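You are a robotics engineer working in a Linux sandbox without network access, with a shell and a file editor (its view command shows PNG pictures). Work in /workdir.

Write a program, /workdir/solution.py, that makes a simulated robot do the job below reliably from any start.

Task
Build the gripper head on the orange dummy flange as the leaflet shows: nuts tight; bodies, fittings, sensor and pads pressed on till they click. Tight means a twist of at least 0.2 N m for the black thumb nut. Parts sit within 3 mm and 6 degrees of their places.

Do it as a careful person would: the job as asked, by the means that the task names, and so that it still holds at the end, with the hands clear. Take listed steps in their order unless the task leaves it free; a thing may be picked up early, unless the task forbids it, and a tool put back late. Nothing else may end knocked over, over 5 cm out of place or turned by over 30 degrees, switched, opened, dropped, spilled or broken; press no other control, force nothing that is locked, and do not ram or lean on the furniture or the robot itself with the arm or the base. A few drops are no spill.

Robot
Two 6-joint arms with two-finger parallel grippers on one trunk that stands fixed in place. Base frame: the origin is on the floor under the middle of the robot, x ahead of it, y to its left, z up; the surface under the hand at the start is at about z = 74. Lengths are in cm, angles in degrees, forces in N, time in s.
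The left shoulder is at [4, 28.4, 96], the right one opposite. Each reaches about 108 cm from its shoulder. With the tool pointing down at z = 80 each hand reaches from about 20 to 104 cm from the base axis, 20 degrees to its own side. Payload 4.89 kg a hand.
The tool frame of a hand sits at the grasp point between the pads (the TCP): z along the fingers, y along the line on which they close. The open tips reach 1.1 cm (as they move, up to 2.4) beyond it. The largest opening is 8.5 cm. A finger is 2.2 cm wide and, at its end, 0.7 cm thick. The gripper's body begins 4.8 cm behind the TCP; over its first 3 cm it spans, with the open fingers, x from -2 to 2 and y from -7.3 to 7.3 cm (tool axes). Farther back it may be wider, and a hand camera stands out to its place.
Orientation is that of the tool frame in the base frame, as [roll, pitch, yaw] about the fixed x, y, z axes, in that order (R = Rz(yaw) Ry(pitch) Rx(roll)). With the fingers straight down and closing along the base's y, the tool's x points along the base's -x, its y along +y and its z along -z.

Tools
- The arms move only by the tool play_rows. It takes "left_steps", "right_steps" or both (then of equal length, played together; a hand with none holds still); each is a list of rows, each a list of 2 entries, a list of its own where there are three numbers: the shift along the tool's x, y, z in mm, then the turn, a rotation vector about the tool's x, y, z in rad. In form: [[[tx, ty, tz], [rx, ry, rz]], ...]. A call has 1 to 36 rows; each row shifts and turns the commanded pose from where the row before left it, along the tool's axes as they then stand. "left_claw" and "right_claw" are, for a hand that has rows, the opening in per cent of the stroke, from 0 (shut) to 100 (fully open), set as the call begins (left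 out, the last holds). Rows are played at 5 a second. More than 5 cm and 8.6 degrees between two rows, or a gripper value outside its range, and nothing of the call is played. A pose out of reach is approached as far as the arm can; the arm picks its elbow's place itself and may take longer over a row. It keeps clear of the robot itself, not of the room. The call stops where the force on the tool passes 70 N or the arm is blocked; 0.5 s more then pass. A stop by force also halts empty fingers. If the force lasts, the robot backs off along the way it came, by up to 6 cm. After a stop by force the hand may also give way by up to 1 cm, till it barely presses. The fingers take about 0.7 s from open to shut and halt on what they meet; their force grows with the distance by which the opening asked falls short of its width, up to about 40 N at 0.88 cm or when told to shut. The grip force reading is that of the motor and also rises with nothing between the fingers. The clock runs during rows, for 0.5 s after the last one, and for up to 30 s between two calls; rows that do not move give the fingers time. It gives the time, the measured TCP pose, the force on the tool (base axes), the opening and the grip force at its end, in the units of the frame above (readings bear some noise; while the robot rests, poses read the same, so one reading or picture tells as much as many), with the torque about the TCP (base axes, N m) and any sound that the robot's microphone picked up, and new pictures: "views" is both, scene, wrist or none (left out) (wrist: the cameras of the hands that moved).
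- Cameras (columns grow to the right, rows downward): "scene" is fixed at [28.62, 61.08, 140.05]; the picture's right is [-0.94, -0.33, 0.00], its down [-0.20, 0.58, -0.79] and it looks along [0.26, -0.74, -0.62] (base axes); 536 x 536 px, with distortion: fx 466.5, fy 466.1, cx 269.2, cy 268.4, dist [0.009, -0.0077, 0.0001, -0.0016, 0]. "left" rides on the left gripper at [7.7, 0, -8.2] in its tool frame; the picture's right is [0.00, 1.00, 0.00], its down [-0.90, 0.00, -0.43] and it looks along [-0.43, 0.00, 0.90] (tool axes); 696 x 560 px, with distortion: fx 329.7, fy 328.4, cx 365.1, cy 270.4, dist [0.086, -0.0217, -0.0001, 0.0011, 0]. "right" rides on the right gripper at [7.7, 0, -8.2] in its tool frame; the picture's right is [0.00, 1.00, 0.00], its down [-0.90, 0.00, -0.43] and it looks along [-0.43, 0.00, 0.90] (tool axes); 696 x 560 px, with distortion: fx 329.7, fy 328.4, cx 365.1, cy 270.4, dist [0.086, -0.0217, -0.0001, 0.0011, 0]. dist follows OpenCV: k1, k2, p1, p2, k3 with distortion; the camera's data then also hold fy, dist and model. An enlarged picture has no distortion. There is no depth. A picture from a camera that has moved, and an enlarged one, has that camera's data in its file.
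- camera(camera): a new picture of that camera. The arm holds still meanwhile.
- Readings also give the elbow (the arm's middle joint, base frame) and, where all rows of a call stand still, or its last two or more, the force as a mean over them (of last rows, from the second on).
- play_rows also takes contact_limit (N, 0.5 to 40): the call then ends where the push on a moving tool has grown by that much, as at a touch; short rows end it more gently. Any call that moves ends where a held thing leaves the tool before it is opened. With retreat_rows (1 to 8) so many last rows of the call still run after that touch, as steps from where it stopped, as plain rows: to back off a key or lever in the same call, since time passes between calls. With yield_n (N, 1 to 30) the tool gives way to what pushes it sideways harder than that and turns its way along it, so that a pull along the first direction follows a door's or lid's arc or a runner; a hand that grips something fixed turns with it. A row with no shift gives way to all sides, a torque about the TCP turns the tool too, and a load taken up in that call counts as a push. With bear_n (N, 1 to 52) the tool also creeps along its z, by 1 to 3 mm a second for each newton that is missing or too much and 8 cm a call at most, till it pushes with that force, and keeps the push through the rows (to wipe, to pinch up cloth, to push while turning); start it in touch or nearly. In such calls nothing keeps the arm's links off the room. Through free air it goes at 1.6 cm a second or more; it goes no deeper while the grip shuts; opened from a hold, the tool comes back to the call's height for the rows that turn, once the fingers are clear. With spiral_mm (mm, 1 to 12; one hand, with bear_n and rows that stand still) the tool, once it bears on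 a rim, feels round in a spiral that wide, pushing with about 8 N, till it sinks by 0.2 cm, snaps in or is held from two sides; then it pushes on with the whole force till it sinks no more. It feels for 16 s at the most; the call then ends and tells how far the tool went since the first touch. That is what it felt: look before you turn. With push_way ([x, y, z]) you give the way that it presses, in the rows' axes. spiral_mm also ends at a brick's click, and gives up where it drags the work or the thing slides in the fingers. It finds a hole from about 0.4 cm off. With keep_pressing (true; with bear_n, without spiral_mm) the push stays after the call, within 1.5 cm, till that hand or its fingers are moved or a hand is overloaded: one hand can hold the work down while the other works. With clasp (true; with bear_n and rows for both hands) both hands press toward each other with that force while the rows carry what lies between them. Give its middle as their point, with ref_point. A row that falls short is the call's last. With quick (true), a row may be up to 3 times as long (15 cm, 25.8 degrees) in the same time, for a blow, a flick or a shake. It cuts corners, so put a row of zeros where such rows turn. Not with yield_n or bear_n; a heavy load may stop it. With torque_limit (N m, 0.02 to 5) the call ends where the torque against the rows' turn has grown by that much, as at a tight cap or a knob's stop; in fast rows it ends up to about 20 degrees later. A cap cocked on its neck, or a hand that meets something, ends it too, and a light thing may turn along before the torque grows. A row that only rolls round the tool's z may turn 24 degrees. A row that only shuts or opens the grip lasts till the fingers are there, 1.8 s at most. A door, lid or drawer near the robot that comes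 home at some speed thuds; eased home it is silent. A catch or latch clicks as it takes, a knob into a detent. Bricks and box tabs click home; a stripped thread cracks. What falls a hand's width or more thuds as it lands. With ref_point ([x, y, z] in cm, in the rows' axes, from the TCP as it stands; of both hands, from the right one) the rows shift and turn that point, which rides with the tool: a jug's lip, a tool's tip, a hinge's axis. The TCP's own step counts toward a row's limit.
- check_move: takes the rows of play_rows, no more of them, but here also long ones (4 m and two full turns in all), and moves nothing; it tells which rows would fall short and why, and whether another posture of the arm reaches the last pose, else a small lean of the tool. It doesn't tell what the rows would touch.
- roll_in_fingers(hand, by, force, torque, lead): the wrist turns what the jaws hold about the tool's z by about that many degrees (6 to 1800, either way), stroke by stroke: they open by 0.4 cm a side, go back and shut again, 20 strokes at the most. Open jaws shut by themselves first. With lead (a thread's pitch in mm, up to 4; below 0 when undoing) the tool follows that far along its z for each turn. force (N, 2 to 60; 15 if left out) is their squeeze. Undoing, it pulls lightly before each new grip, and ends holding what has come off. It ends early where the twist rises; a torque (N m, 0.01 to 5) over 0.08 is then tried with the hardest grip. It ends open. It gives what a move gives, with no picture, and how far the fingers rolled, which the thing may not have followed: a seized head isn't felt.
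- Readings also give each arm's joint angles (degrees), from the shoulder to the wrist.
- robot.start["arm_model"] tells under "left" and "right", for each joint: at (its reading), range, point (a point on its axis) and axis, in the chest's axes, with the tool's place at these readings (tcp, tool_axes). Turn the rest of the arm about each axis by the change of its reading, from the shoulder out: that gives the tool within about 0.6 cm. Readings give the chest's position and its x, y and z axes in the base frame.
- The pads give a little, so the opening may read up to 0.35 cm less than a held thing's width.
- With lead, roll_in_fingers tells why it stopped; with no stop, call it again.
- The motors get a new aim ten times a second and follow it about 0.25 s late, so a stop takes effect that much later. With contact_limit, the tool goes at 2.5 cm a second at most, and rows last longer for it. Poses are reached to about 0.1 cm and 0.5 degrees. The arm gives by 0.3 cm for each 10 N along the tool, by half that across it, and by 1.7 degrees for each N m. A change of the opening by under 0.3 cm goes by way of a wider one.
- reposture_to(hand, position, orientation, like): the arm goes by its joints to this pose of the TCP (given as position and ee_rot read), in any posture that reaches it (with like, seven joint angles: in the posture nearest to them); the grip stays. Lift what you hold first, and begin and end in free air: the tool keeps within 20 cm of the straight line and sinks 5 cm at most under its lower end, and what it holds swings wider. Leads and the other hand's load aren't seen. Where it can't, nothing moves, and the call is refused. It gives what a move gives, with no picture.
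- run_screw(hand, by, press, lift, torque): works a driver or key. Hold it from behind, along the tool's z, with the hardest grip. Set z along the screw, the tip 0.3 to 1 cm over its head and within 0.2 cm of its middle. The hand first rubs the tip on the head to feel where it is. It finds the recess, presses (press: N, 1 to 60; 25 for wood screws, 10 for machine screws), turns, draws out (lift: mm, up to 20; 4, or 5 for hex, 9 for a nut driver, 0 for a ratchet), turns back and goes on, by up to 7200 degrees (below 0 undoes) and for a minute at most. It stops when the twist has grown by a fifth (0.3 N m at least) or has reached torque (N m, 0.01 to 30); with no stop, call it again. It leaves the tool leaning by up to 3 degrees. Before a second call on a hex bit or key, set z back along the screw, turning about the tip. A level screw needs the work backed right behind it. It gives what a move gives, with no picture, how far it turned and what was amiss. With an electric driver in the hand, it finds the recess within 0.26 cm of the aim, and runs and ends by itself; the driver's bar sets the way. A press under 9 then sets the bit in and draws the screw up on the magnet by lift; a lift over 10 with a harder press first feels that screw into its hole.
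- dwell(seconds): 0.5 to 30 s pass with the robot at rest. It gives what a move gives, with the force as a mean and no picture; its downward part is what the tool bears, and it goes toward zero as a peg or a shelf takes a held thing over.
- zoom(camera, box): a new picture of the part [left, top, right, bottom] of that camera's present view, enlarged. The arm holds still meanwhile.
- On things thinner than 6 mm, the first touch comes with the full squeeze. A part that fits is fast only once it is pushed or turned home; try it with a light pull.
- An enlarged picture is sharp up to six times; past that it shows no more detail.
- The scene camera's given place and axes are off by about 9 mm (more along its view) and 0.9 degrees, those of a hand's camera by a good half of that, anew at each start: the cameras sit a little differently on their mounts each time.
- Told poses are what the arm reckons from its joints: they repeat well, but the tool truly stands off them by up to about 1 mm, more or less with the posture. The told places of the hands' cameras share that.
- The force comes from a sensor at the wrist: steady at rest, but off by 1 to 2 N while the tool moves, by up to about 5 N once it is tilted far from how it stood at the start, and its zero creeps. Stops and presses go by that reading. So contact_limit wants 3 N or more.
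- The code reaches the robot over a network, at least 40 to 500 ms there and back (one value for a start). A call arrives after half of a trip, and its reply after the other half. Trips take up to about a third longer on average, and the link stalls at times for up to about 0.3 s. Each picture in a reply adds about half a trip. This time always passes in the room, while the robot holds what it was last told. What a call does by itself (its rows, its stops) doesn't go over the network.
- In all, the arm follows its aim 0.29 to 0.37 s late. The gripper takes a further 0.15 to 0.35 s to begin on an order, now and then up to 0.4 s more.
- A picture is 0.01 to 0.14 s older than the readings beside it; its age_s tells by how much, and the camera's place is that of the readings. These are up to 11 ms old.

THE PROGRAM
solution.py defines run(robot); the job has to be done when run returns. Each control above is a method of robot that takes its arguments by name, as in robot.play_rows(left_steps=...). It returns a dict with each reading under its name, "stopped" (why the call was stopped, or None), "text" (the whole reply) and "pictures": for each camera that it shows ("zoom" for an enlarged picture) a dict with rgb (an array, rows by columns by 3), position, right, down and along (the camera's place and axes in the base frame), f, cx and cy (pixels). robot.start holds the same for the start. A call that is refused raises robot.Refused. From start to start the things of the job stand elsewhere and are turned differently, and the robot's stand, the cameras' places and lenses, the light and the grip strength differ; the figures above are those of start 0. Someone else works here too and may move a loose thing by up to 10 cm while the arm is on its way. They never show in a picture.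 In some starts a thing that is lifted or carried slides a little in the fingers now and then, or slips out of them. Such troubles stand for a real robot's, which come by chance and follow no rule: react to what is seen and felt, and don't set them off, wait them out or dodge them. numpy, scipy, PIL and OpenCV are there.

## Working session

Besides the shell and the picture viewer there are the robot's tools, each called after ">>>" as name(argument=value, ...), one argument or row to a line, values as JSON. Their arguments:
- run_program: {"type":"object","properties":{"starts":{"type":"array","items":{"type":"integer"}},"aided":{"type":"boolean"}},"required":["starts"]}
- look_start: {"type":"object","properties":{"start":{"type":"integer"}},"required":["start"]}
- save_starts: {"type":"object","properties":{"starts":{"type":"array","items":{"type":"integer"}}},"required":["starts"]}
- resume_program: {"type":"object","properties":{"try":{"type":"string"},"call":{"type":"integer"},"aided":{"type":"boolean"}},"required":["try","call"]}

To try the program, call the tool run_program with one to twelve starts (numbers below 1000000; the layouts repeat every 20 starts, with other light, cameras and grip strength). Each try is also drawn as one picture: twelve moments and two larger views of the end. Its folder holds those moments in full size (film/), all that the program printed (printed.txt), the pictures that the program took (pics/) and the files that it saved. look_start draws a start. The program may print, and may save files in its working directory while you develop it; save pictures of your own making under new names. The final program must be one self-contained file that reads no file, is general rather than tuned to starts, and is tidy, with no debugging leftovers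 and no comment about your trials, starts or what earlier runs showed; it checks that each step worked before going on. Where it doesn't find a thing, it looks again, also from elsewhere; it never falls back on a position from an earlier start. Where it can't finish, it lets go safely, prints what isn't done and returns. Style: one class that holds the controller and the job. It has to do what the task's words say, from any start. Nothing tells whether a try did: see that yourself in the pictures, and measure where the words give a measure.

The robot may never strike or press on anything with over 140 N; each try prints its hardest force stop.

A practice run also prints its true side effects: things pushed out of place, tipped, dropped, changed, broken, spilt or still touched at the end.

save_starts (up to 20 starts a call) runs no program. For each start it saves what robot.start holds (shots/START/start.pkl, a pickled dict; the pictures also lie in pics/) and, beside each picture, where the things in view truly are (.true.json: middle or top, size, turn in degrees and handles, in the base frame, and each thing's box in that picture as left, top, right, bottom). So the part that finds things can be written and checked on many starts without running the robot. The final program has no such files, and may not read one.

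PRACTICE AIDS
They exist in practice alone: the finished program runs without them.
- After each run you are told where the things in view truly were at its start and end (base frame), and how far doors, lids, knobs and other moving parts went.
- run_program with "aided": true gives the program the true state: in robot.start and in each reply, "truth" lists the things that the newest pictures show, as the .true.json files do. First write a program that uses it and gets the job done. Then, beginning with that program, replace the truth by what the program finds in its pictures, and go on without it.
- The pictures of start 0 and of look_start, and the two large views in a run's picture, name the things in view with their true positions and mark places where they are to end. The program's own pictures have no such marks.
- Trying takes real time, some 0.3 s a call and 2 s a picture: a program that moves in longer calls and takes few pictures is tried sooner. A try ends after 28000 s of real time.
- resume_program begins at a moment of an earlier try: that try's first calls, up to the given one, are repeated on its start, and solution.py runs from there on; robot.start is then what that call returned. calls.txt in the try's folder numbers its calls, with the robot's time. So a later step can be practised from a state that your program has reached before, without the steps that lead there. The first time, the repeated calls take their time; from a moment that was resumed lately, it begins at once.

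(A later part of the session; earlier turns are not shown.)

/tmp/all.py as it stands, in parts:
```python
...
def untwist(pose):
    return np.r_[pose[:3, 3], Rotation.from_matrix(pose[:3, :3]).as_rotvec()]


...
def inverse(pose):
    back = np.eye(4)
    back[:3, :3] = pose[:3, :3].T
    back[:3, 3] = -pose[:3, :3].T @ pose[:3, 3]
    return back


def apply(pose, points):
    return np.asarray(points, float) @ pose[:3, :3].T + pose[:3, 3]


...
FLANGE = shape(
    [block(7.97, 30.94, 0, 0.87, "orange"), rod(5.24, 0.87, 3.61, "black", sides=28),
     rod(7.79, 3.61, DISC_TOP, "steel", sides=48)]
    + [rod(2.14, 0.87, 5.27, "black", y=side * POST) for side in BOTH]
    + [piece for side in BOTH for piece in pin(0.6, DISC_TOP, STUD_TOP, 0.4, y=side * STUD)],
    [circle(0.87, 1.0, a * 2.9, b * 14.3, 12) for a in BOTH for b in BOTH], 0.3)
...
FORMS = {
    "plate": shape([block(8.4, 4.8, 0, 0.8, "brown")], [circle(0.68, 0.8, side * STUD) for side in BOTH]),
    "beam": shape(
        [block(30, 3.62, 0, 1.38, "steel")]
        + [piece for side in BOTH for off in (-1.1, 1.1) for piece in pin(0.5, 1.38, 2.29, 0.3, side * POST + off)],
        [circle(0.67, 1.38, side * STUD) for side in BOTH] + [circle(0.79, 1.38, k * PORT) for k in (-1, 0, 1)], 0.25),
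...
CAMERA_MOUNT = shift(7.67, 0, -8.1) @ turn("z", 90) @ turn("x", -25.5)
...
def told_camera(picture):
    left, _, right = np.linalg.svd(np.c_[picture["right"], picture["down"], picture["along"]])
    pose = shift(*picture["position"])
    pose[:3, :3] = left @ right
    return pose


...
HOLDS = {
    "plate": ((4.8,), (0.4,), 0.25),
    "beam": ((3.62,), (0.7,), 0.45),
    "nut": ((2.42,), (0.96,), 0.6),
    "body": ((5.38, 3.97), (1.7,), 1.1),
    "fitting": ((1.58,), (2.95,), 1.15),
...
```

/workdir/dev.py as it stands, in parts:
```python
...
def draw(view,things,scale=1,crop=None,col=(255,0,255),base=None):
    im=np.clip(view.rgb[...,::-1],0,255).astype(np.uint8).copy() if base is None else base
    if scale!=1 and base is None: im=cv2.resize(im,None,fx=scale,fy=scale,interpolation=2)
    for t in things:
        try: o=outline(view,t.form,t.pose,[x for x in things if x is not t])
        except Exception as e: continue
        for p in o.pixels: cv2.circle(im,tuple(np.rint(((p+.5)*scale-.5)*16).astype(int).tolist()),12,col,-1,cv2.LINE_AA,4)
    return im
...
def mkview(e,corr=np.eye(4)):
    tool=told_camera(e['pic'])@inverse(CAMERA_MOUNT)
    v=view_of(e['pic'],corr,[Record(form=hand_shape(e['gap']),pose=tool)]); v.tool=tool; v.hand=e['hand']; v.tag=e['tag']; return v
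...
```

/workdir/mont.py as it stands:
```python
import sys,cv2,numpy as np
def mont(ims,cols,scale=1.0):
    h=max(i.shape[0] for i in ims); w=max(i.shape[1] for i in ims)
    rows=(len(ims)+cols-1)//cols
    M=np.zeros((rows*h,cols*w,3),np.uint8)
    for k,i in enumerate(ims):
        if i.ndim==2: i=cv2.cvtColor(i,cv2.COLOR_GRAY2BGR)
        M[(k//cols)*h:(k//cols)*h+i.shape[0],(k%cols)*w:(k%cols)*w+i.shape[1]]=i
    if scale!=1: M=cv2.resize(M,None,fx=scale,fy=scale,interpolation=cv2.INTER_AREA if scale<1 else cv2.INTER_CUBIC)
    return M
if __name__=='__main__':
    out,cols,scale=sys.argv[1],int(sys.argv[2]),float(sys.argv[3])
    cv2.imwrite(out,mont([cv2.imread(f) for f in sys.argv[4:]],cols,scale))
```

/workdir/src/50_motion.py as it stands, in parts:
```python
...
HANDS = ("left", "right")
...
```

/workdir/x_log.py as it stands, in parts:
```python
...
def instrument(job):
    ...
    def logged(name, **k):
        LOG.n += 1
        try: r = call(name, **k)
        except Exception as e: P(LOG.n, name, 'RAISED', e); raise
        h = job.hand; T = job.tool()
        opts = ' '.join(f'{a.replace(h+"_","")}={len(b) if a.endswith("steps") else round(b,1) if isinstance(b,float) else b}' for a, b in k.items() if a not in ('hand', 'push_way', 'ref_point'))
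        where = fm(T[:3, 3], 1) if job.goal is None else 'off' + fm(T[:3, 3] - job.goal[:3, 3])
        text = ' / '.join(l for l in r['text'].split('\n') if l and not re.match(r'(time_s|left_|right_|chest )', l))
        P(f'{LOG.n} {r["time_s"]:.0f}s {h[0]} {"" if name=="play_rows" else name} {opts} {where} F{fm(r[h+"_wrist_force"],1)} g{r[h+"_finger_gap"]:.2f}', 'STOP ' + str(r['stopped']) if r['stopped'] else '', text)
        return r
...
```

>>> run_program(
  starts=[25],
)

```text
start 25: the program ran to its end; ended at 1186 s after 377 calls; force stops 0; side effects: none; picture: runs/008_start25/film.png
truly, at the start (base frame, cm): brown adapter plate middle [57.6, 10.2, 74.6], turned 121.0 degrees; gripper beam middle [57.7, -13.9, 75.3], turned -83.0 degrees; steel jaw middle [50.5, -27.5, 76.5], turned -29.0 degrees; steel jaw middle [69.1, -43.9, 76.5], turned -37.0 degrees; steel jaw middle [63.7, -53.1, 76.5], turned 156.0 degrees; steel jaw middle [58.2, -42.9, 76.5], turned 140.0 degrees; black thumb nut middle [72.4, 15.6, 74.9], turned 13.0 degrees; black gripper body middle [78.2, 7.4, 75.7], turned -60.0 degrees; blue air fitting middle [59.6, -38.4, 76.1], turned 52.0 degrees; orange finger pad middle [78.6, -18.9, 75.3], turned 107.0 degrees; orange finger pad middle [58.5, -50.0, 75.3], turned -73.0 degrees; black thumb nut middle [71.5, 9.4, 74.9], turned 55.0 degrees; black gripper body middle [49.7, -4.5, 75.7], turned 169.0 degrees; blue air fitting middle [65.1, -6.5, 76.1], turned 22.0 degrees; orange finger pad middle [59.8, -33.6, 75.3], turned 54.0 degrees; orange finger pad middle [66.4, -18.0, 75.3], turned 15.0 degrees
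truly, at the end (base frame, cm): brown adapter plate middle [72.1, -12.0, 79.2], turned 90.0 degrees; gripper beam middle [72.0, -12.0, 80.7], turned -90.0 degrees; steel jaw middle [73.7, 0.2, 84.9], turned 90.0 degrees; steel jaw middle [70.5, 0.2, 84.9], turned -90.0 degrees; black thumb nut middle [72.0, -14.8, 81.7], turned -25.0 degrees; black gripper body middle [72.0, -24.2, 82.5], turned -90.0 degrees; blue air fitting middle [72.1, -4.6, 81.9], turned 105.0 degrees; orange finger pad middle [70.5, 0.2, 86.5], turned 90.0 degrees; orange finger pad middle [83.7, 15.2, 75.3], turned -180.0 degrees; black thumb nut middle [72.0, -9.2, 81.7], turned 40.0 degrees; black gripper body middle [72.1, 0.2, 82.5], turned 90.0 degrees; blue air fitting middle [72.0, -19.4, 81.9], turned 60.0 degrees; orange finger pad middle [80.8, -25.2, 74.9], turned 89.0 degrees; orange finger pad middle [70.4, -24.2, 86.5], turned 90.0 degrees; yellow sensor middle [72.0, -12.0, 83.1], turned -74.0 degrees; leaflet middle [93.4, -19.0, 87.3], turned -90.0 degrees
```

```bash
cd /workdir && sed -n '/missing/,$p' runs/008_start25/log.txt | head -12 | cut -c1-420
```

```text
missing []
== plate ('left', 2, np.float64(4.8), 0)
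43 88s l  steps=8 claw=77.6 [57.7 10.2 84.5] F[-0.6 0.8 -0.2] g6.64  left joints allow a turn about the tool's z of: [130.0, -210.0]
    * take plate v22 d [-0.03 -0.01 0.10] r [-0.0 -0.0 0.0] e 0.96 x 0.99 c 0.99 L 34
45 90s l  steps=1 [57.6 10.2 84.4] F[-0.2 0.2 -0.5] g6.64  left joints allow a turn about the tool's z of: [130.0, -210.0]
46 94s l  contact_limit=5 steps=16 [57.6 10.2 76.3] F[-0.3 0.4 0.1] g6.64  left joints allow a turn about the tool's z of: [130.0, -210.0]
47 96s l  steps=1 claw=0.0 [57.6 10.2 76.3] F[0.0 0.6 0.0] g4.80  left joints allow a turn about the tool's z of: [130.0, -210.0]
48 98s l  steps=4 [57.6 10.2 80.3] F[-0.3 0.2 -1.1] g4.80  left joints allow a turn about the tool's z of: [130.0, -210.0]
49 101s l  steps=15 [71.9 -12.0 85.8] F[0.0 0.6 -1.0] g4.80  left joints allow a turn about the tool's z of: [110.0, -230.0]
    * held plate v23 d [-0.06 0.01 0.01] r [-0.0 -0.2 -0.0] e 0.94 x 0.96 c 1.00 L 29
    * host flange v23 d [0.00 -0.02 -0.00] r [-0.1 -0.1 0.0] e 0.95 x 0.79 c 1.00 L 38
51 103s l  steps=3 [72.0 -11.9 85.2] F[-0.6 1.0 -1.3] g4.80  left joints allow a turn about the tool's z of: [110.0, -230.0]
```

```bash
cd /workdir && sed -i "s/re.match(r'(time_s|left_|right_|chest )', l)/re.match(r'(time_s|left_|right_|chest |left joints|right joints)', l)/" x_log.py && sed -n '/missing/,$p' runs/008_start25/log.txt | sed -E "s/(left|right) joints allow[^]]*\]( \/ )?//" > /tmp/l.txt; grep -E "==|off\[|\* (held|host|done)" /tmp/l.txt | head -92 | cut -c1-330
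```

```text
== plate ('left', 2, np.float64(4.8), 0)
    * held plate v23 d [-0.06 0.01 0.01] r [-0.0 -0.2 -0.0] e 0.94 x 0.96 c 1.00 L 29
    * host flange v23 d [0.00 -0.02 -0.00] r [-0.1 -0.1 0.0] e 0.95 x 0.79 c 1.00 L 38
    * held plate v24 d [-0.03 0.05 -0.02] r [-0.3 -0.6 -0.1] e 0.88 x 0.95 c 1.00 L 29
    * host flange v24 d [0.00 -0.01 0.01] r [-0.1 0.0 -0.0] e 0.94 x 0.82 c 1.00 L 48
53 105s l  steps=1 off[-0.04 0.03 4.15] F[-0.7 -0.1 -1.1] g4.80  
54 110s l  contact_limit=4 steps=23 off[-0.02 -0.00 0.12] F[-0.4 0.8 0.7] g4.80 STOP stopped in row 23 (left hand): the force on the tool changed by as much as was asked; the commanded pose now lies on the row's line, as far along as the tool got stopped in row 23 (left hand): the force on the tool changed by as much as was aske
55 112s l  steps=2 off[-0.02 -0.00 0.12] F[-1.1 0.6 -0.6] g4.80  
56 113s l  bear_n=8 steps=5 off[-0.00 -0.02 0.03] F[-1.6 0.4 7.4] g4.80  
57 115s l  bear_n=16 steps=5 off[0.01 -0.02 0.02] F[-3.2 1.4 14.8] g4.80  
58 117s l  bear_n=28 steps=5 off[0.03 -0.03 0.01] F[-5.5 2.7 27.3] g4.80  
59 119s l  steps=1 claw=65.9 off[0.06 -0.04 0.05] F[-0.6 0.8 0.1] g5.60  
60 121s l  steps=5 off[-0.06 0.03 3.46] F[-0.7 0.4 -0.9] g5.60  
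    * done plate v25 d [-0.06 0.12 0.03] r [0.1 -0.1 0.2] e 0.86 x 0.86 c 1.00 L 30
== beam ('left', 2, np.float64(3.62), 0)
    * held beam v27 d [-0.06 0.01 0.02] r [-0.1 -0.1 -0.0] e 0.94 x 0.94 c 0.99 L 45
    * host flange v27 d [0.03 -0.02 -0.01] r [0.0 -0.0 -0.0] e 0.97 x 0.69 c 1.00 L 22
    * held beam v28 d [-0.03 0.06 -0.00] r [-0.1 0.0 -0.1] e 0.93 x 0.92 c 0.99 L 45
    * host flange v28 d [-0.01 0.02 -0.00] r [0.0 -0.0 0.0] e 0.98 x 0.54 c 0.52 L 21
72 140s l  steps=1 off[-0.01 -0.01 3.45] F[-0.4 0.5 -4.2] g3.60  
73 144s l  contact_limit=4 steps=19 off[-0.03 -0.01 0.09] F[-0.8 0.1 -3.2] g3.60 STOP stopped in row 19 (left hand): the force on the tool changed by as much as was asked; the commanded pose now lies on the row's line, as far along as the tool got stopped in row 19 (left hand): the force on the tool changed by as much as was ask
74 146s l  steps=2 off[-0.03 -0.01 0.10] F[-0.8 0.2 -3.7] g3.60  
75 148s l  bear_n=8 steps=5 off[-0.01 -0.02 0.08] F[-0.7 0.5 3.3] g3.60  
76 150s l  bear_n=16 steps=5 off[-0.01 -0.03 0.07] F[-2.8 2.8 12.9] g3.60  
77 151s l  bear_n=28 steps=5 off[0.01 -0.03 -0.00] F[-4.3 4.4 23.2] g3.60  
78 154s l  steps=1 claw=52.0 off[0.02 -0.03 0.02] F[-0.3 0.5 -0.6] g4.48  
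79 155s l  steps=5 off[-0.11 -0.02 3.49] F[-0.6 0.3 -1.4] g4.48  
    * done beam v29 d [-0.01 0.03 -0.07] r [-0.0 0.0 0.2] e 0.95 x 0.98 c 0.99 L 72
== nut ('left', 0, np.float64(2.42), 0)
    * held nut v31 d [-0.00 -0.04 -0.01] r [0.1 0.9 -0.1] e 0.78 x 0.74 c 1.00 L 12
    * host flange v31 d [-0.02 0.01 -0.02] r [0.1 -0.0 -0.1] e 0.87 x 0.67 c 1.00 L 19
    * held nut v32 d [-0.05 -0.03 -0.02] r [0.1 0.1 -0.1] e 0.75 x 0.71 c 1.00 L 12
    * host flange v32 d [0.02 -0.02 0.00] r [-0.0 -0.0 -0.0] e 0.88 x 0.66 c 1.00 L 18
91 178s l  steps=1 off[-0.05 -0.03 2.03] F[-0.8 0.8 -1.1] g2.60  
92 181s l  contact_limit=4 steps=12 off[-0.00 0.02 0.72] F[0.0 0.6 0.2] g2.60 STOP stopped in row 10 (left hand): the force on the tool changed by as much as was asked; the commanded pose now lies on the row's line, as far along as the tool got stopped in row 10 (left hand): the force on the tool changed by as much as was asked;
93 182s l  steps=2 off[-0.00 0.02 0.72] F[0.2 0.4 -0.5] g2.60  
94 249s l roll_in_fingers by=1800 torque=0.3 lead=1.0 off[-0.00 0.03 0.40] F[-0.5 0.0 -0.6] g3.88  fingers rolled: 1050.0 / strokes: 7
96 313s l roll_in_fingers by=1800 torque=0.3 lead=1.0 off[0.01 0.03 0.11] F[-0.4 0.1 0.0] g3.88  fingers rolled: 900.0 / strokes: 6
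98 376s l roll_in_fingers by=1800 torque=0.3 lead=1.0 off[0.04 0.04 0.14] F[-0.5 0.3 -0.4] g3.96 STOP the twist at the wrist rose to the torque asked for fingers rolled: 465.0 / strokes: 7 / stopped: the twist at the wrist rose to the torque asked for
100 378s l  steps=1 claw=37.9 off[0.04 0.04 0.14] F[-0.4 0.5 0.0] g3.25  
101 380s l  steps=5 off[0.05 0.04 5.16] F[-0.7 0.6 -1.2] g3.25  
    * done nut v36 d [0.04 -0.01 -0.14] r [-0.1 0.6 0.3] e 0.78 x 0.74 c 1.00 L 12
== nut ('left', 0, np.float64(2.42), 0)
    * held nut v38 d [-0.01 -0.02 0.00] r [-0.2 1.0 -0.2] e 0.79 x 0.71 c 1.00 L 12
    * host flange v38 d [0.02 0.00 -0.01] r [-0.1 -0.0 -0.2] e 0.94 x 0.97 c 0.96 L 21
    * held nut v39 d [-0.07 0.01 -0.00] r [-0.1 0.1 -0.1] e 0.79 x 0.72 c 1.00 L 12
    * host flange v39 d [-0.04 0.01 -0.01] r [0.0 -0.0 -0.0] e 0.97 x 0.89 c 0.94 L 19
113 403s l  steps=1 off[0.03 -0.03 1.93] F[-1.2 0.1 -0.6] g2.56  
114 406s l  contact_limit=4 steps=12 off[-0.02 -0.01 0.78] F[-0.3 0.3 -0.4] g2.56 STOP stopped in row 8 (left hand): the force on the tool changed by as much as was asked; the commanded pose now lies on the row's line, as far along as the tool got stopped in row 8 (left hand): the force on the tool changed by as much as was aske
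115 407s l  steps=2 off[-0.02 -0.01 0.78] F[-0.5 0.4 -0.8] g2.56  
116 474s l roll_in_fingers by=1800 torque=0.3 lead=1.0 off[-0.04 0.01 0.48] F[0.0 0.2 -1.4] g3.84  fingers rolled: 1050.0 / strokes: 7
118 539s l roll_in_fingers by=1800 torque=0.3 lead=1.0 off[-0.02 -0.02 0.33] F[-0.7 0.0 -0.7] g3.84  fingers rolled: 900.0 / strokes: 6
120 614s l roll_in_fingers by=1800 torque=0.3 lead=1.0 off[-0.02 -0.03 0.22] F[-0.4 0.0 -0.7] g3.84  fingers rolled: 549.0 / strokes: 8
122 681s l roll_in_fingers by=1800 torque=0.3 lead=1.0 off[0.02 -0.02 0.18] F[0.0 0.6 -0.2] g3.84  fingers rolled: 628.0 / strokes: 7
124 682s l  steps=1 claw=37.9 off[0.02 -0.02 0.18] F[-0.3 0.2 -0.3] g3.25  
125 684s l  steps=5 off[0.01 0.02 5.16] F[-0.7 0.7 -1.0] g3.25  
    * done nut v44 d [0.09 -0.02 -0.23] r [2.9 -0.1 2.9] e 0.62 x 0.62 c 1.00 L 12
== body ('right', 4, np.float64(3.97), 0)
    * held body v46 d [-0.02 0.02 0.02] r [-0.1 -0.2 0.1] e 0.95 x 0.97 c 1.00 L 28
    * host beam v46 d [-0.04 0.02 -0.02] r [0.1 -0.1 0.3] e 0.94 x 0.44 c 0.91 L 32
    * held body v47 d [-0.01 -0.06 -0.03] r [-0.1 0.2 -0.1] e 0.91 x 0.95 c 1.00 L 28
    * host beam v47 d [0.02 -0.01 -0.02] r [0.0 -0.1 0.0] e 0.93 x 0.48 c 0.92 L 27
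138 713s r  steps=1 off[0.03 -0.01 1.21] F[-0.6 -0.8 -0.7] g4.00  
139 716s r  contact_limit=4 steps=8 off[0.06 0.03 -0.01] F[1.3 -1.0 -2.1] g4.00 STOP stopped in row 8 (right hand): the force on the tool changed by as much as was asked; the commanded pose now lies on the row's line, as far along as the tool got heard: snap / stopped in row 8 (right hand): the force on the tool changed by as mu
140 717s r  steps=2 off[0.06 0.03 -0.01] F[3.4 -1.0 -2.4] g4.00  
141 719s r  bear_n=8 steps=5 off[0.06 0.03 -0.01] F[1.1 -1.2 6.2] g4.00  
142 720s r  bear_n=16 steps=5 off[0.06 0.03 -0.01] F[-1.2 -1.9 14.4] g4.00  
143 722s r  bear_n=28 steps=5 off[0.03 -0.00 -0.07] F[-5.0 -2.3 24.9] g4.00  
144 725s r  steps=1 claw=56.1 off[0.03 -0.00 -0.07] F[-0.5 -0.9 0.9] g4.76  
145 727s r  steps=5 off[-0.03 0.01 3.65] F[0.4 -0.6 0.7] g4.76  
    * done body v48 d [-0.05 0.02 -0.01] r [-0.0 -0.2 0.1] e 0.91 x 0.98 c 1.00 L 34
== body ('right', 1, np.float64(3.97), 0)
    * held body v50 d [0.01 0.05 -0.03] r [-0.3 0.0 0.0] e 0.94 x 0.93 c 1.00 L 28
    * host beam v50 d [-0.07 0.03 -0.04] r [-0.1 0.0 0.2] e 0.97 x 0.51 c 0.99 L 27
    * held body v51 d [0.00 -0.04 -0.02] r [-0.2 0.4 -0.1] e 0.87 x 0.96 c 1.00 L 29
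    * host beam v51 d [0.00 -0.00 -0.02] r [-0.1 0.0 -0.0] e 0.93 x 0.55 c 0.99 L 27
157 749s r  steps=1 off[-0.05 0.07 1.22] F[-0.9 -0.7 -1.2] g4.00  
158 752s r  contact_limit=4 steps=8 off[-0.03 0.04 0.01] F[-0.2 -0.1 -1.5] g4.00 STOP stopped in row 8 (right hand): the force on the tool changed by as much as was asked; the commanded pose now lies on the row's line, as far along as the tool got heard: snap / stopped in row 8 (right hand): the force on the tool changed by as m
159 753s r  steps=2 off[-0.03 0.04 0.01] F[-0.7 -0.1 -2.1] g4.00  
160 755s r  bear_n=8 steps=5 off[-0.03 0.04 0.01] F[-2.3 -1.4 5.6] g4.00  
161 757s r  bear_n=16 steps=5 off[-0.03 0.04 0.01] F[-4.0 -1.9 13.3] g4.00  
162 759s r  bear_n=28 steps=5 off[-0.02 0.06 -0.08] F[-6.9 -4.0 25.1] g4.00  
163 761s r  steps=1 claw=56.1 off[-0.02 0.05 -0.07] F[0.2 -0.9 0.4] g4.76  
164 763s r  steps=5 off[-0.01 0.02 3.61] F[0.1 -1.2 -0.6] g4.76  
    * done body v52 d [-0.02 0.00 0.02] r [0.6 -0.2 -0.1] e 0.97 x 0.97 c 0.99 L 34
== fitting ('right', 1, np.float64(1.58), 0)
    * held fitting v54 d [-0.03 -0.02 0.01] r [0.4 -0.1 0.0] e 0.83 x 0.82 c 0.62 L 15
    * host beam v54 d [-0.03 0.01 -0.01] r [-0.0 0.0 0.0] e 0.91 x 0.61 c 0.96 L 9
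    * held fitting v55 d [0.03 -0.02 0.00] r [-0.0 -0.0 -0.0] e 0.85 x 0.81 c 0.61 L 15
    * host beam v55 d [0.01 -0.01 -0.01] r [-0.0 0.0 0.1] e 0.95 x 0.38 c 0.96 L 7
176 791s r  steps=1 off[0.03 -0.04 1.29] F[0.2 0.3 0.6] g1.56  
177 794s r  contact_limit=4 steps=8 off[0.02 0.04 0.03] F[0.7 -0.1 -1.6] g1.56 STOP stopped in row 8 (right hand): the force on the tool changed by as much as was asked; the commanded pose now lies on the row's line, as far along as the tool got heard: snap / stopped in row 8 (right hand): the force on the tool changed by as muc
```

```bash
cd /workdir && sed -E 's/STOP stopped in row ([0-9]+) \([a-z]+ hand\): the force on the tool changed by as much as was asked; the commanded pose now lies on the row.s line, as far along as the tool got/TOUCH\1/; s/( \/ )?stopped in row.*//' /tmp/l.txt | sed -n '/^177/,$p' | grep -vE "bear_n=16|steps=2 off|steps=1 off|steps=5 off\[.* [34]\.[0-9]+\] F|\* take" | grep -E "==|off\[|\* (held|done)|heard|STOP|claw=0" | cut -c1-200
```

```text
177 794s r  contact_limit=4 steps=8 off[0.02 0.04 0.03] F[0.7 -0.1 -1.6] g1.56 TOUCH8 heard: snap
179 797s r  bear_n=8 steps=5 off[0.01 0.04 0.03] F[-1.5 1.5 6.7] g1.56  
181 801s r  bear_n=28 steps=5 off[0.02 0.04 0.00] F[-7.7 0.5 26.1] g1.56  
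182 803s r  steps=1 claw=28.0 off[0.01 0.04 0.01] F[-0.1 -0.5 1.2] g2.40  
    * done fitting v56 d [-0.08 -0.00 0.01] r [0.2 -0.7 0.0] e 0.86 x 0.97 c 0.52 L 19
== fitting ('right', 0, np.float64(1.58), 0)
189 820s r  steps=1 claw=0.0 [59.8 -38.4 78.4] F[1.0 0.0 1.0] g1.56  
    * held fitting v58 d [-0.02 0.01 -0.02] r [0.6 -0.0 -0.7] e 0.84 x 0.80 c 0.65 L 15
    * held fitting v59 d [0.01 -0.05 0.01] r [0.1 0.2 -0.2] e 0.80 x 0.83 c 0.63 L 15
196 832s r  contact_limit=4 steps=9 off[0.05 0.02 0.05] F[-0.6 -0.1 1.3] g1.56 TOUCH9 heard: snap
198 836s r  bear_n=8 steps=5 off[0.05 0.02 0.05] F[-1.8 -1.5 6.7] g1.56  
200 839s r  bear_n=28 steps=5 off[0.05 0.03 0.04] F[-4.8 -3.7 27.4] g1.56  
201 842s r  steps=1 claw=28.0 off[0.05 0.02 0.04] F[-0.2 -0.3 0.8] g2.40  
    * done fitting v60 d [-0.04 -0.01 -0.03] r [0.1 -0.2 13.5] e 0.87 x 0.96 c 0.82 L 20
== sensor ('right', 4, np.float64(1.3), 0)
208 864s r  steps=1 claw=0.0 [56.0 -33.0 79.7] F[0.3 0.0 0.3] g1.28  
    * held sensor v62 d [-0.01 0.05 0.03] r [0.4 -0.4 -0.3] e 0.70 x 0.70 c 0.89 L 12
    * held sensor v63 d [-0.01 -0.04 0.02] r [0.1 0.1 -0.2] e 0.75 x 0.71 c 0.91 L 12
215 876s r  contact_limit=4 steps=8 off[-0.02 -0.03 0.09] F[0.3 -0.2 -0.7] g1.28 TOUCH8 heard: snap
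217 879s r  bear_n=8 steps=5 off[-0.02 -0.03 0.09] F[-2.1 -1.4 6.2] g1.28  
219 882s r  bear_n=28 steps=5 off[-0.03 -0.02 0.09] F[-7.3 -3.0 26.0] g1.28  
220 885s r  steps=1 claw=24.7 off[-0.02 -0.03 0.09] F[0.1 -0.7 1.3] g2.04  
    * done sensor v64 d [-0.01 0.01 -0.04] r [-0.2 0.2 10.8] e 0.76 x 0.90 c 1.00 L 18
== jaw ('right', 7, np.float64(0.8), 0)
227 898s r  steps=1 claw=0.0 [58.2 -42.8 79.1] F[0.0 -0.5 -0.1] g0.80  
    * held jaw v66 d [-0.07 0.03 -0.01] r [-0.1 0.0 -0.1] e 0.87 x 0.89 c 1.00 L 7
    * held jaw v67 d [0.01 -0.00 -0.01] r [0.0 -0.1 -0.3] e 0.88 x 0.90 c 1.00 L 7
234 911s r  contact_limit=4 steps=11 off[-0.02 -0.01 0.05] F[0.1 -0.8 0.5] g0.80 TOUCH11 
236 914s r  bear_n=8 steps=5 off[-0.00 -0.01 0.04] F[-0.6 -0.7 6.4] g0.80  
238 918s r  bear_n=28 steps=5 off[0.02 0.04 0.02] F[-3.5 -1.7 28.0] g0.80  
239 920s r  steps=1 claw=18.8 off[0.03 0.04 0.04] F[0.7 -1.1 0.0] g1.59  
    * done jaw v68 d [-0.05 -0.01 -0.04] r [-0.0 0.1 0.2] e 0.97 x 0.98 c 1.00 L 18
== jaw ('right', 7, np.float64(0.8), 0)
246 934s r  steps=1 claw=0.0 [50.6 -27.4 79.0] F[0.1 -1.0 0.3] g0.80  
    * held jaw v70 d [-0.10 0.02 -0.01] r [0.5 0.2 0.0] e 0.87 x 0.82 c 1.00 L 6
    * held jaw v71 d [0.03 0.02 -0.01] r [0.0 -0.1 -0.1] e 0.87 x 0.88 c 1.00 L 7
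253 948s r  contact_limit=4 steps=11 off[0.02 0.00 0.08] F[-0.1 -0.2 0.6] g0.80 TOUCH11 
255 951s r  bear_n=8 steps=5 off[0.02 0.01 0.07] F[-1.5 -0.2 6.7] g0.80  
257 955s r  bear_n=28 steps=5 off[0.02 0.02 0.05] F[-7.0 -1.4 27.4] g0.80  
258 957s r  steps=1 claw=18.8 off[0.03 0.02 0.08] F[-0.5 0.3 -0.5] g1.59  
    * done jaw v72 d [-0.01 -0.03 -0.02] r [0.0 -0.0 0.0] e 0.95 x 0.91 c 1.00 L 17
== jaw ('right', 24, np.float64(0.8), 15)
265 971s r  steps=1 claw=0.0 [68.8 -43.6 79.4] F[1.1 -0.3 0.1] g0.80  
    * held jaw v74 d [-0.05 -0.02 0.00] r [0.1 -0.6 -0.2] e 0.75 x 0.82 c 1.00 L 8
    * held jaw v75 d [0.02 0.00 0.01] r [-0.2 0.1 0.1] e 0.83 x 0.86 c 1.00 L 8
272 986s r  contact_limit=4 steps=11 off[-0.04 -0.06 0.11] F[-0.7 0.3 1.2] g0.80 TOUCH11 
274 989s r  bear_n=8 steps=5 off[-0.02 -0.06 0.09] F[-1.2 0.2 6.9] g0.80  
276 992s r  bear_n=28 steps=5 off[0.03 -0.04 0.07] F[-4.2 -0.8 28.0] g0.80  
277 995s r  steps=1 claw=18.8 off[0.04 -0.06 0.09] F[-1.4 1.1 0.4] g1.59  
    * done jaw v76 d [-0.01 -0.04 -0.07] r [0.1 -0.5 0.0] e 0.93 x 0.96 c 1.00 L 18
== jaw ('right', 43, np.float64(1.6), 30)
284 1012s r  steps=1 claw=0.0 [64.0 -52.2 79.3] F[2.4 -3.1 1.5] g1.59  
    * held jaw v78 d [-0.03 0.03 -0.01] r [-0.2 1.2 0.7] e 0.78 x 0.83 c 1.00 L 15
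    * held jaw v79 d [-0.10 -0.05 0.03] r [0.0 -1.8 -0.1] e 0.86 x 0.94 c 1.00 L 15
291 1026s r  contact_limit=4 steps=10 off[0.04 -0.02 0.15] F[0.9 0.1 -0.8] g1.59 TOUCH10 
293 1029s r  bear_n=8 steps=5 off[0.03 -0.01 0.13] F[-0.2 -1.2 7.6] g1.59  
295 1033s r  bear_n=28 steps=5 off[0.05 0.05 0.07] F[-2.7 -1.2 26.0] g1.59  
296 1035s r  steps=1 claw=28.2 off[0.05 0.05 0.09] F[0.6 0.0 -1.2] g2.40  
    * done jaw v80 d [-0.07 0.02 -0.10] r [0.1 0.1 0.1] e 0.91 x 0.89 c 1.00 L 19
== pad ('right', 14, np.float64(2.26), 0)
303 1050s r  steps=1 claw=0.0 [59.8 -33.6 77.3] F[0.2 -0.7 1.2] g2.32  
    * held pad v82 d [-0.02 -0.00 -0.05] r [-0.0 1.2 0.3] e 0.44 x 0.61 c 1.00 L 7
    * held pad v83 d [0.07 -0.01 -0.05] r [0.1 1.8 0.1] e 0.70 x 0.56 c 0.92 L 9
310 1059s r  contact_limit=4 steps=13 off[-0.06 0.03 2.10] F[0.2 -0.6 1.5] g2.32 TOUCH3 
312 1063s r  bear_n=8 spiral_mm=3 steps=3 off[-0.19 0.03 2.09] F[0.9 0.3 2.0] g2.28 STOP 
313 1065s r  bear_n=8 steps=5 off[-0.09 0.04 2.06] F[-0.2 -0.3 7.0] g2.28  
315 1069s r  bear_n=28 steps=5 off[0.02 0.03 1.98] F[-0.7 -1.3 26.9] g2.28  heard: pop
316 1071s r  steps=1 claw=36.0 off[0.11 0.01 2.07] F[0.0 0.0 0.9] g3.12  heard: snap, thud
317 1073s r  steps=5 off[-0.11 0.06 5.67] F[0.3 -0.4 0.3] g3.12  
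    * done pad v84 d [-0.03 0.04 0.08] r [2.9 3.1 0.5] e 0.58 x 0.38 c 0.12 L 11
== pad ('right', 44, np.float64(1.48), 15)
323 1083s r  steps=1 claw=0.0 [65.8 -18.1 77.6] F[1.0 -0.2 0.0] g1.48  
    * held pad v86 d [-0.04 -0.02 -0.02] r [0.0 1.4 -0.1] e 0.82 x 0.69 c 1.00 L 5
    * held pad v87 d [0.01 0.01 -0.01] r [-0.0 -0.1 0.0] e 0.85 x 0.73 c 1.00 L 5
330 1094s r  contact_limit=4 steps=12 off[-0.01 0.01 2.00] F[-0.6 1.1 1.6] g1.48 TOUCH4 
332 1101s r  bear_n=8 spiral_mm=3 steps=3 off[-0.10 -0.13 1.98] F[-0.1 0.5 2.9] g1.48 STOP 
333 1102s r  bear_n=8 steps=5 off[-0.06 -0.13 1.96] F[-0.4 -0.2 7.5] g1.48  
335 1106s r  bear_n=28 steps=5 off[-0.04 -0.17 0.18] F[-3.1 0.4 15.2] g1.48  heard: snap
336 1108s r  steps=1 claw=26.8 off[-0.04 -0.17 0.11] F[-1.0 0.7 0.5] g2.24  
    * done pad v88 d [0.02 -0.00 -0.14] r [-0.2 0.8 0.1] e 0.98 x 0.96 c 1.00 L 10
== pad ('right', 47, np.float64(1.48), 15)
343 1124s r  steps=1 claw=0.0 [58.4 -49.5 77.0] F[1.9 -1.7 1.3] g1.52  
    * held pad v90 d [-0.08 0.02 -0.05] r [0.1 1.0 -0.4] e 0.96 x 0.70 c 1.00 L 4
    * held pad v91 d [0.02 0.03 -0.03] r [0.1 -0.0 -0.2] e 0.97 x 0.69 c 1.00 L 4
350 1137s r  contact_limit=4 steps=13 off[0.04 0.00 2.04] F[-1.0 0.4 1.7] g1.52 TOUCH4 
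352 1141s r  bear_n=8 spiral_mm=3 steps=3 off[-0.06 -0.09 2.03] F[-0.7 1.0 2.1] g1.48 STOP 
353 1143s r  bear_n=8 steps=5 off[0.02 -0.10 2.00] F[-1.3 0.3 8.3] g1.48  
355 1147s r  bear_n=28 steps=5 off[0.14 -0.05 1.89] F[-2.2 1.2 27.2] g1.48  
356 1149s r  steps=1 claw=26.8 off[0.19 -0.08 1.92] F[-0.9 0.6 0.4] g2.24  heard: snap
357 1151s r  steps=5 off[0.09 -0.10 5.48] F[-1.1 1.0 0.4] g2.24  
    * done pad v92 d [0.21 -0.25 -0.02] r [2.0 4.4 5.9] e 0.38 x 0.29 c 0.00 L 10
== pad ('right', 56, np.float64(2.26), 15)
363 1162s r  steps=1 claw=0.0 [79.0 -18.7 77.0] F[0.3 -0.5 1.4] g2.32  
    * held pad v94 d [-0.02 0.01 -0.01] r [0.2 -0.6 -0.6] e 0.92 x 0.78 c 1.00 L 9
    * held pad v95 d [0.00 -0.02 -0.01] r [0.2 -0.1 0.2] e 0.87 x 0.74 c 1.00 L 9
370 1175s r  contact_limit=4 steps=13 off[0.06 0.05 0.23] F[0.2 0.2 2.5] g2.32 TOUCH13 heard: snap
372 1178s r  bear_n=8 steps=5 off[0.07 0.05 0.22] F[-1.6 -1.2 9.5] g2.32  
374 1182s r  bear_n=28 steps=5 off[0.11 0.07 0.18] F[-4.3 -2.8 27.2] g2.28  heard: pop
375 1184s r  steps=1 claw=36.0 off[0.11 0.08 0.22] F[-0.2 -0.6 1.2] g3.12  heard: snap
    * done pad v96 d [0.03 0.02 -0.22] r [-0.3 3.0 -0.2] e 0.92 x 0.82 c 0.92 L 11
```

View /workdir/runs/008_start25/film.png

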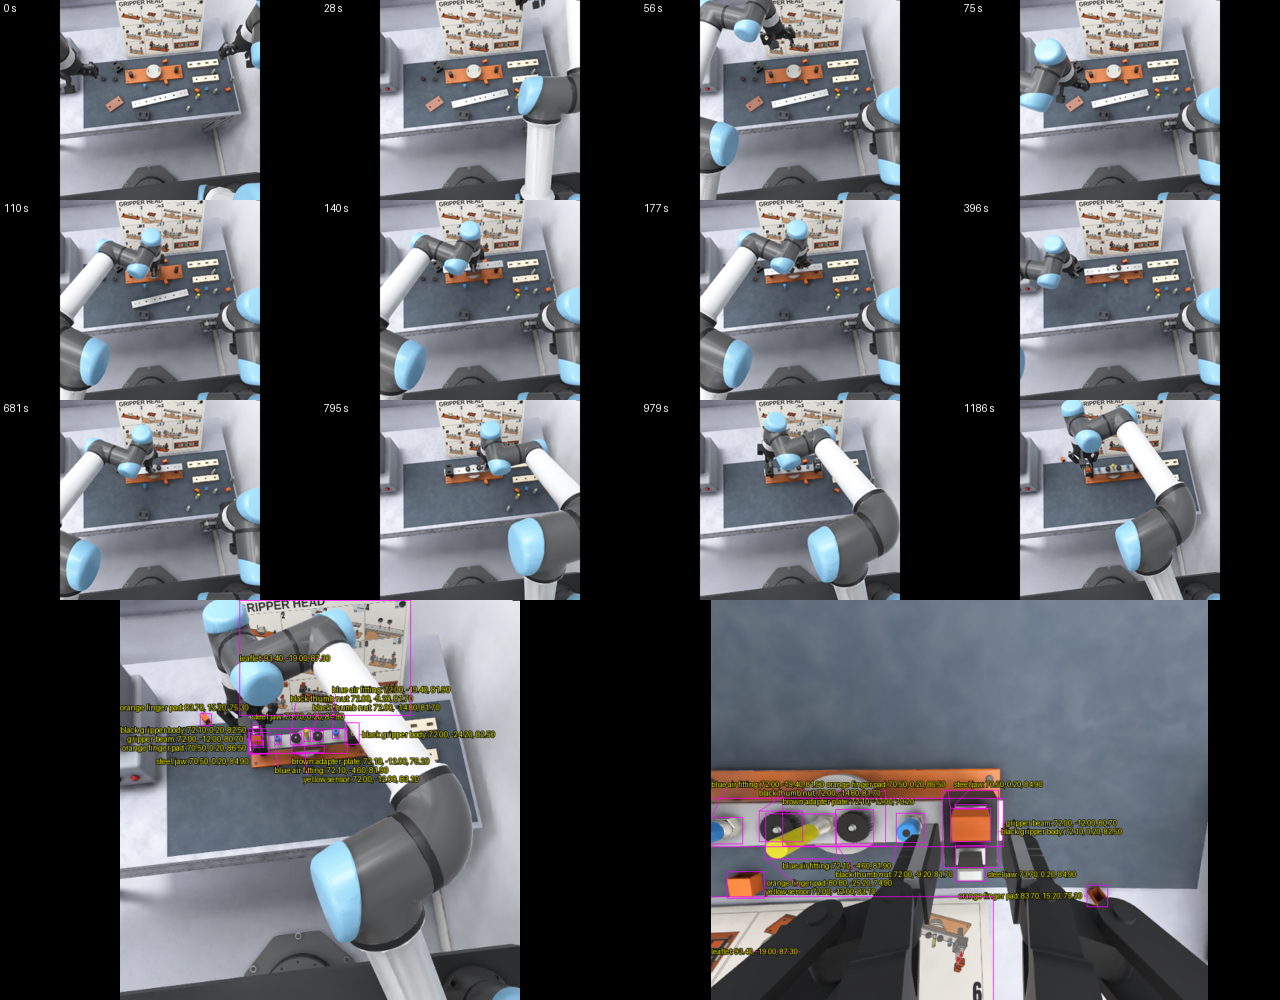

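```bash
cd /workdir && grep -E "^(312|332|352|334) " /tmp/l.txt | cut -c1-700; cat > t0.py <<'E'
from dev import *
log=pickle.load(open('runs/008_start25/log.pk','rb'))
for h in HANDS:
    M=np.array([untwist(inverse(e['tool'])@told_camera(e['pic'])@inverse(CAMERA_MOUNT)) for e in log if e['hand']==h]); M[:,3:]*=57.3
    print(h,len(M),M.mean(0),M.std(0))
print(log[30]['pic']['position'],log[30]['pic']['right'],{k:v for k,v in log[30]['pic'].items() if k not in('rgb','position','right','down','along')})
E
python3 t0.py
```

```text
312 1063s r  bear_n=8 spiral_mm=3 steps=3 off[-0.19 0.03 2.09] F[0.9 0.3 2.0] g2.28 STOP stopped in row 3 (right hand): it sank and bears again, or is held from two sides; the commanded pose is now the measured one the right tool went since the first touch: [-0.16, -0.03, 0.02] / stopped in row 3 (right hand): it sank and bears again, or is held from two sides; the commanded pose is now the measured one
332 1101s r  bear_n=8 spiral_mm=3 steps=3 off[-0.10 -0.13 1.98] F[-0.1 0.5 2.9] g1.48 STOP stopped in row 3 (right hand): it sank and bears again, or is held from two sides; the commanded pose is now the measured one the right tool went since the first touch: [-0.14, -0.11, 0.02] / stopped in row 3 (right hand): it sank and bears again, or is held from two sides; the commanded pose is now the measured one
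334 1104s r  bear_n=16 steps=5 off[0.01 -0.18 1.94] F[-2.3 0.5 15.7] g1.48  
352 1141s r  bear_n=8 spiral_mm=3 steps=3 off[-0.06 -0.09 2.03] F[-0.7 1.0 2.1] g1.48 STOP stopped in row 3 (right hand): it sank and bears again, or is held from two sides; the commanded pose is now the measured one the right tool went since the first touch: [-0.1, -0.09, 0.03] / stopped in row 3 (right hand): it sank and bears again, or is held from two sides; the commanded pose is now the measured one
left 33 [ 0.038 -0.012  0.03   0.012 -0.011  0.045] [0.023 0.03  0.019 0.045 0.041 0.038]
right 64 [ 0.015  0.035 -0.003  0.044  0.016  0.043] [0.034 0.03  0.022 0.034 0.049 0.031]
[64.85 17.65 93.01] [ 0.263  0.965 -0.001] {'f': 1287.2, 'cx': 394.8, 'cy': 305.6, 'age_s': 0.043}
```

```bash
cd /workdir && cat > vn.py <<'E'
from dev import *
# vn.py rundir scale cols views...
d=sys.argv[1] if '/' in sys.argv[1] else glob.glob('runs/'+sys.argv[1].replace('_','_start'))[0]; log=pickle.load(open(d+'/log.pk','rb')); N=pickle.load(open(d+'/notes.pk','rb')); ims=[]
for a in sys.argv[4:]:
    k=int(a.rstrip('r')); e=log[k]; e=dict(e,pic=dict(e['pic'],rgb=cv2.imdecode(e['pic']['rgb'],1))); v=mkview(e,N['corr'][e['hand']])
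    T=[Record(form=FORMS.get(n[2],FLANGE),pose=n[3]) for n in N['notes'] if n[1]==k and n[2]]
    im=draw(v,[] if a[-1]=='r' else T); cv2.putText(im,a,(5,25),0,.9,(0,255,255),2); ims.append(im)
cv2.imwrite('v/a.png',mont(ims,int(sys.argv[3]),float(sys.argv[2])))
E
python3 vn.py 008_25 .72 3 83 87 91 95 88 96
```

```text
(no output)
```

View /workdir/v/a.png

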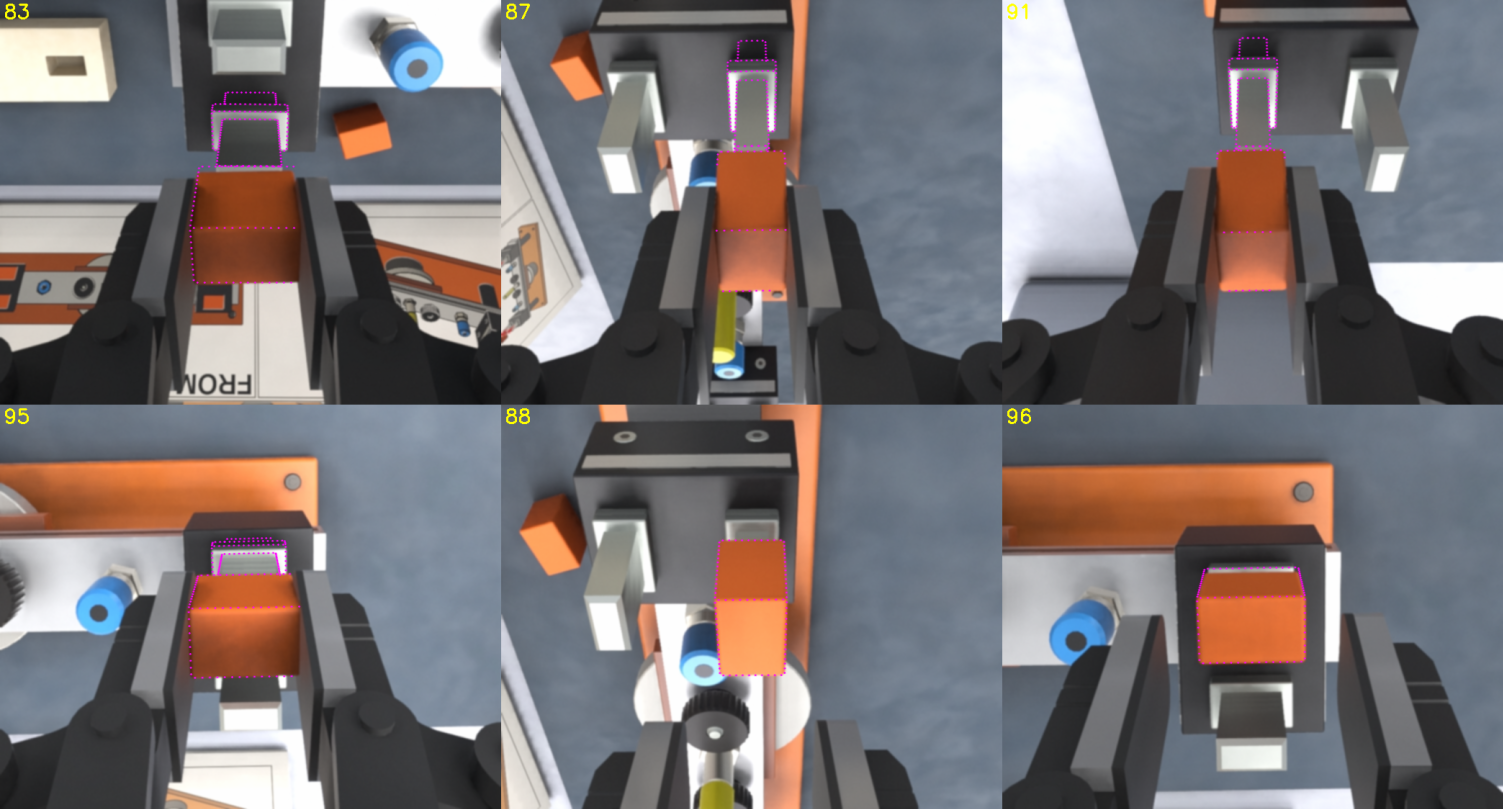

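```bash
cd /workdir && cat > t0.py <<'E'
from dev import *
d='runs/008_start25'; log=pickle.load(open(d+'/log.pk','rb')); N=pickle.load(open(d+'/notes.pk','rb'))
for tag,k,kind,pose,n in N['notes']:
    e=log[k]; T=told_camera(e['pic'])@inverse(CAMERA_MOUNT)
    if tag=='held':
        g=inverse(T)@pose; print(k,e['hand'][0],kind,apply(g,[0,0,HOLDS[kind][1][0]]).round(2),'roll',round(57.3*g[1,2],1),end=' | ')
    if tag=='done': print('done',(inverse(N['flanges'][e['hand']])@pose)[:3,3].round(2))
E
python3 t0.py; python3 vn.py 008_25 .56 4 24 28 32 35r 47 55 63 67
```

```text
23 l plate [-0.12  0.    1.86] roll -0.0 | 24 l plate [-0.13  0.    1.83] roll -0.4 | done [ 0.09 -0.05  4.47]
27 l beam [-0.13  0.    1.8 ] roll 0.2 | 28 l beam [-0.13  0.    1.8 ] roll 0.1 | done [0.02 0.01 5.38]
31 l nut [-0.06  0.02  1.81] roll -0.0 | 32 l nut [-0.06  0.01  1.81] roll 0.1 | done [ 0.   -2.84  6.84]
38 l nut [0.03 0.01 1.84] roll -0.3 | 39 l nut [0.02 0.01 1.86] roll -0.3 | done [-0.08  2.87  6.93]
46 r body [-0.09  0.02  1.13] roll -0.3 | 47 r body [-0.07  0.02  1.11] roll -0.4 | done [  0.03 -12.16   6.76]
50 r body [0.05 0.02 1.13] roll 0.1 | 51 r body [0.09 0.03 1.1 ] roll -0.1 | done [ 0.13 12.21  6.75]
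54 r fitting [-0.08  0.02  1.34] roll 0.2 | 55 r fitting [-0.09  0.02  1.34] roll 0.2 | done [ 0.06 -7.3   5.7 ]
58 r fitting [0.11 0.02 1.25] roll 0.3 | 59 r fitting [0.11 0.02 1.25] roll 0.5 | done [0.1  7.44 5.76]
62 r sensor [-0.06  0.03  1.21] roll 0.3 | 63 r sensor [-0.06  0.03  1.21] roll 0.4 | done [0.03 0.06 5.77]
66 r jaw [-0.07  0.02  1.51] roll 0.0 | 67 r jaw [-0.08  0.02  1.52] roll 0.1 | done [  1.59 -12.16   8.32]
70 r jaw [-0.08  0.05  1.38] roll 0.6 | 71 r jaw [-0.07  0.05  1.37] roll 0.6 | done [ -1.59 -12.15   8.27]
74 r jaw [0.02 0.02 1.72] roll 0.4 | 75 r jaw [0.01 0.02 1.73] roll 0.1 | done [ 1.72 12.22  8.39]
78 r jaw [-0.01  0.02  1.85] roll -0.4 | 79 r jaw [-0.02  0.03  1.84] roll -0.3 | done [-1.47 12.25  8.4 ]
82 r pad [-0.03  0.    1.9 ] roll -0.2 | 83 r pad [0.07 0.06 1.81] roll -0.1 | done [  1.68 -12.23  10.95]
86 r pad [-0.02  0.03  2.27] roll -0.0 | 87 r pad [-0.02  0.02  2.27] roll 0.0 | done [ -1.58 -12.17  11.14]
90 r pad [-0.08  0.01  1.63] roll 0.1 | 91 r pad [-0.07  0.01  1.62] roll 0.3 | done [ 1.98 12.01 10.98]
94 r pad [-0.04  0.04  1.7 ] roll 0.1 | 95 r pad [-0.03  0.05  1.69] roll 0.4 | done [-1.55 12.26 11.23]
```

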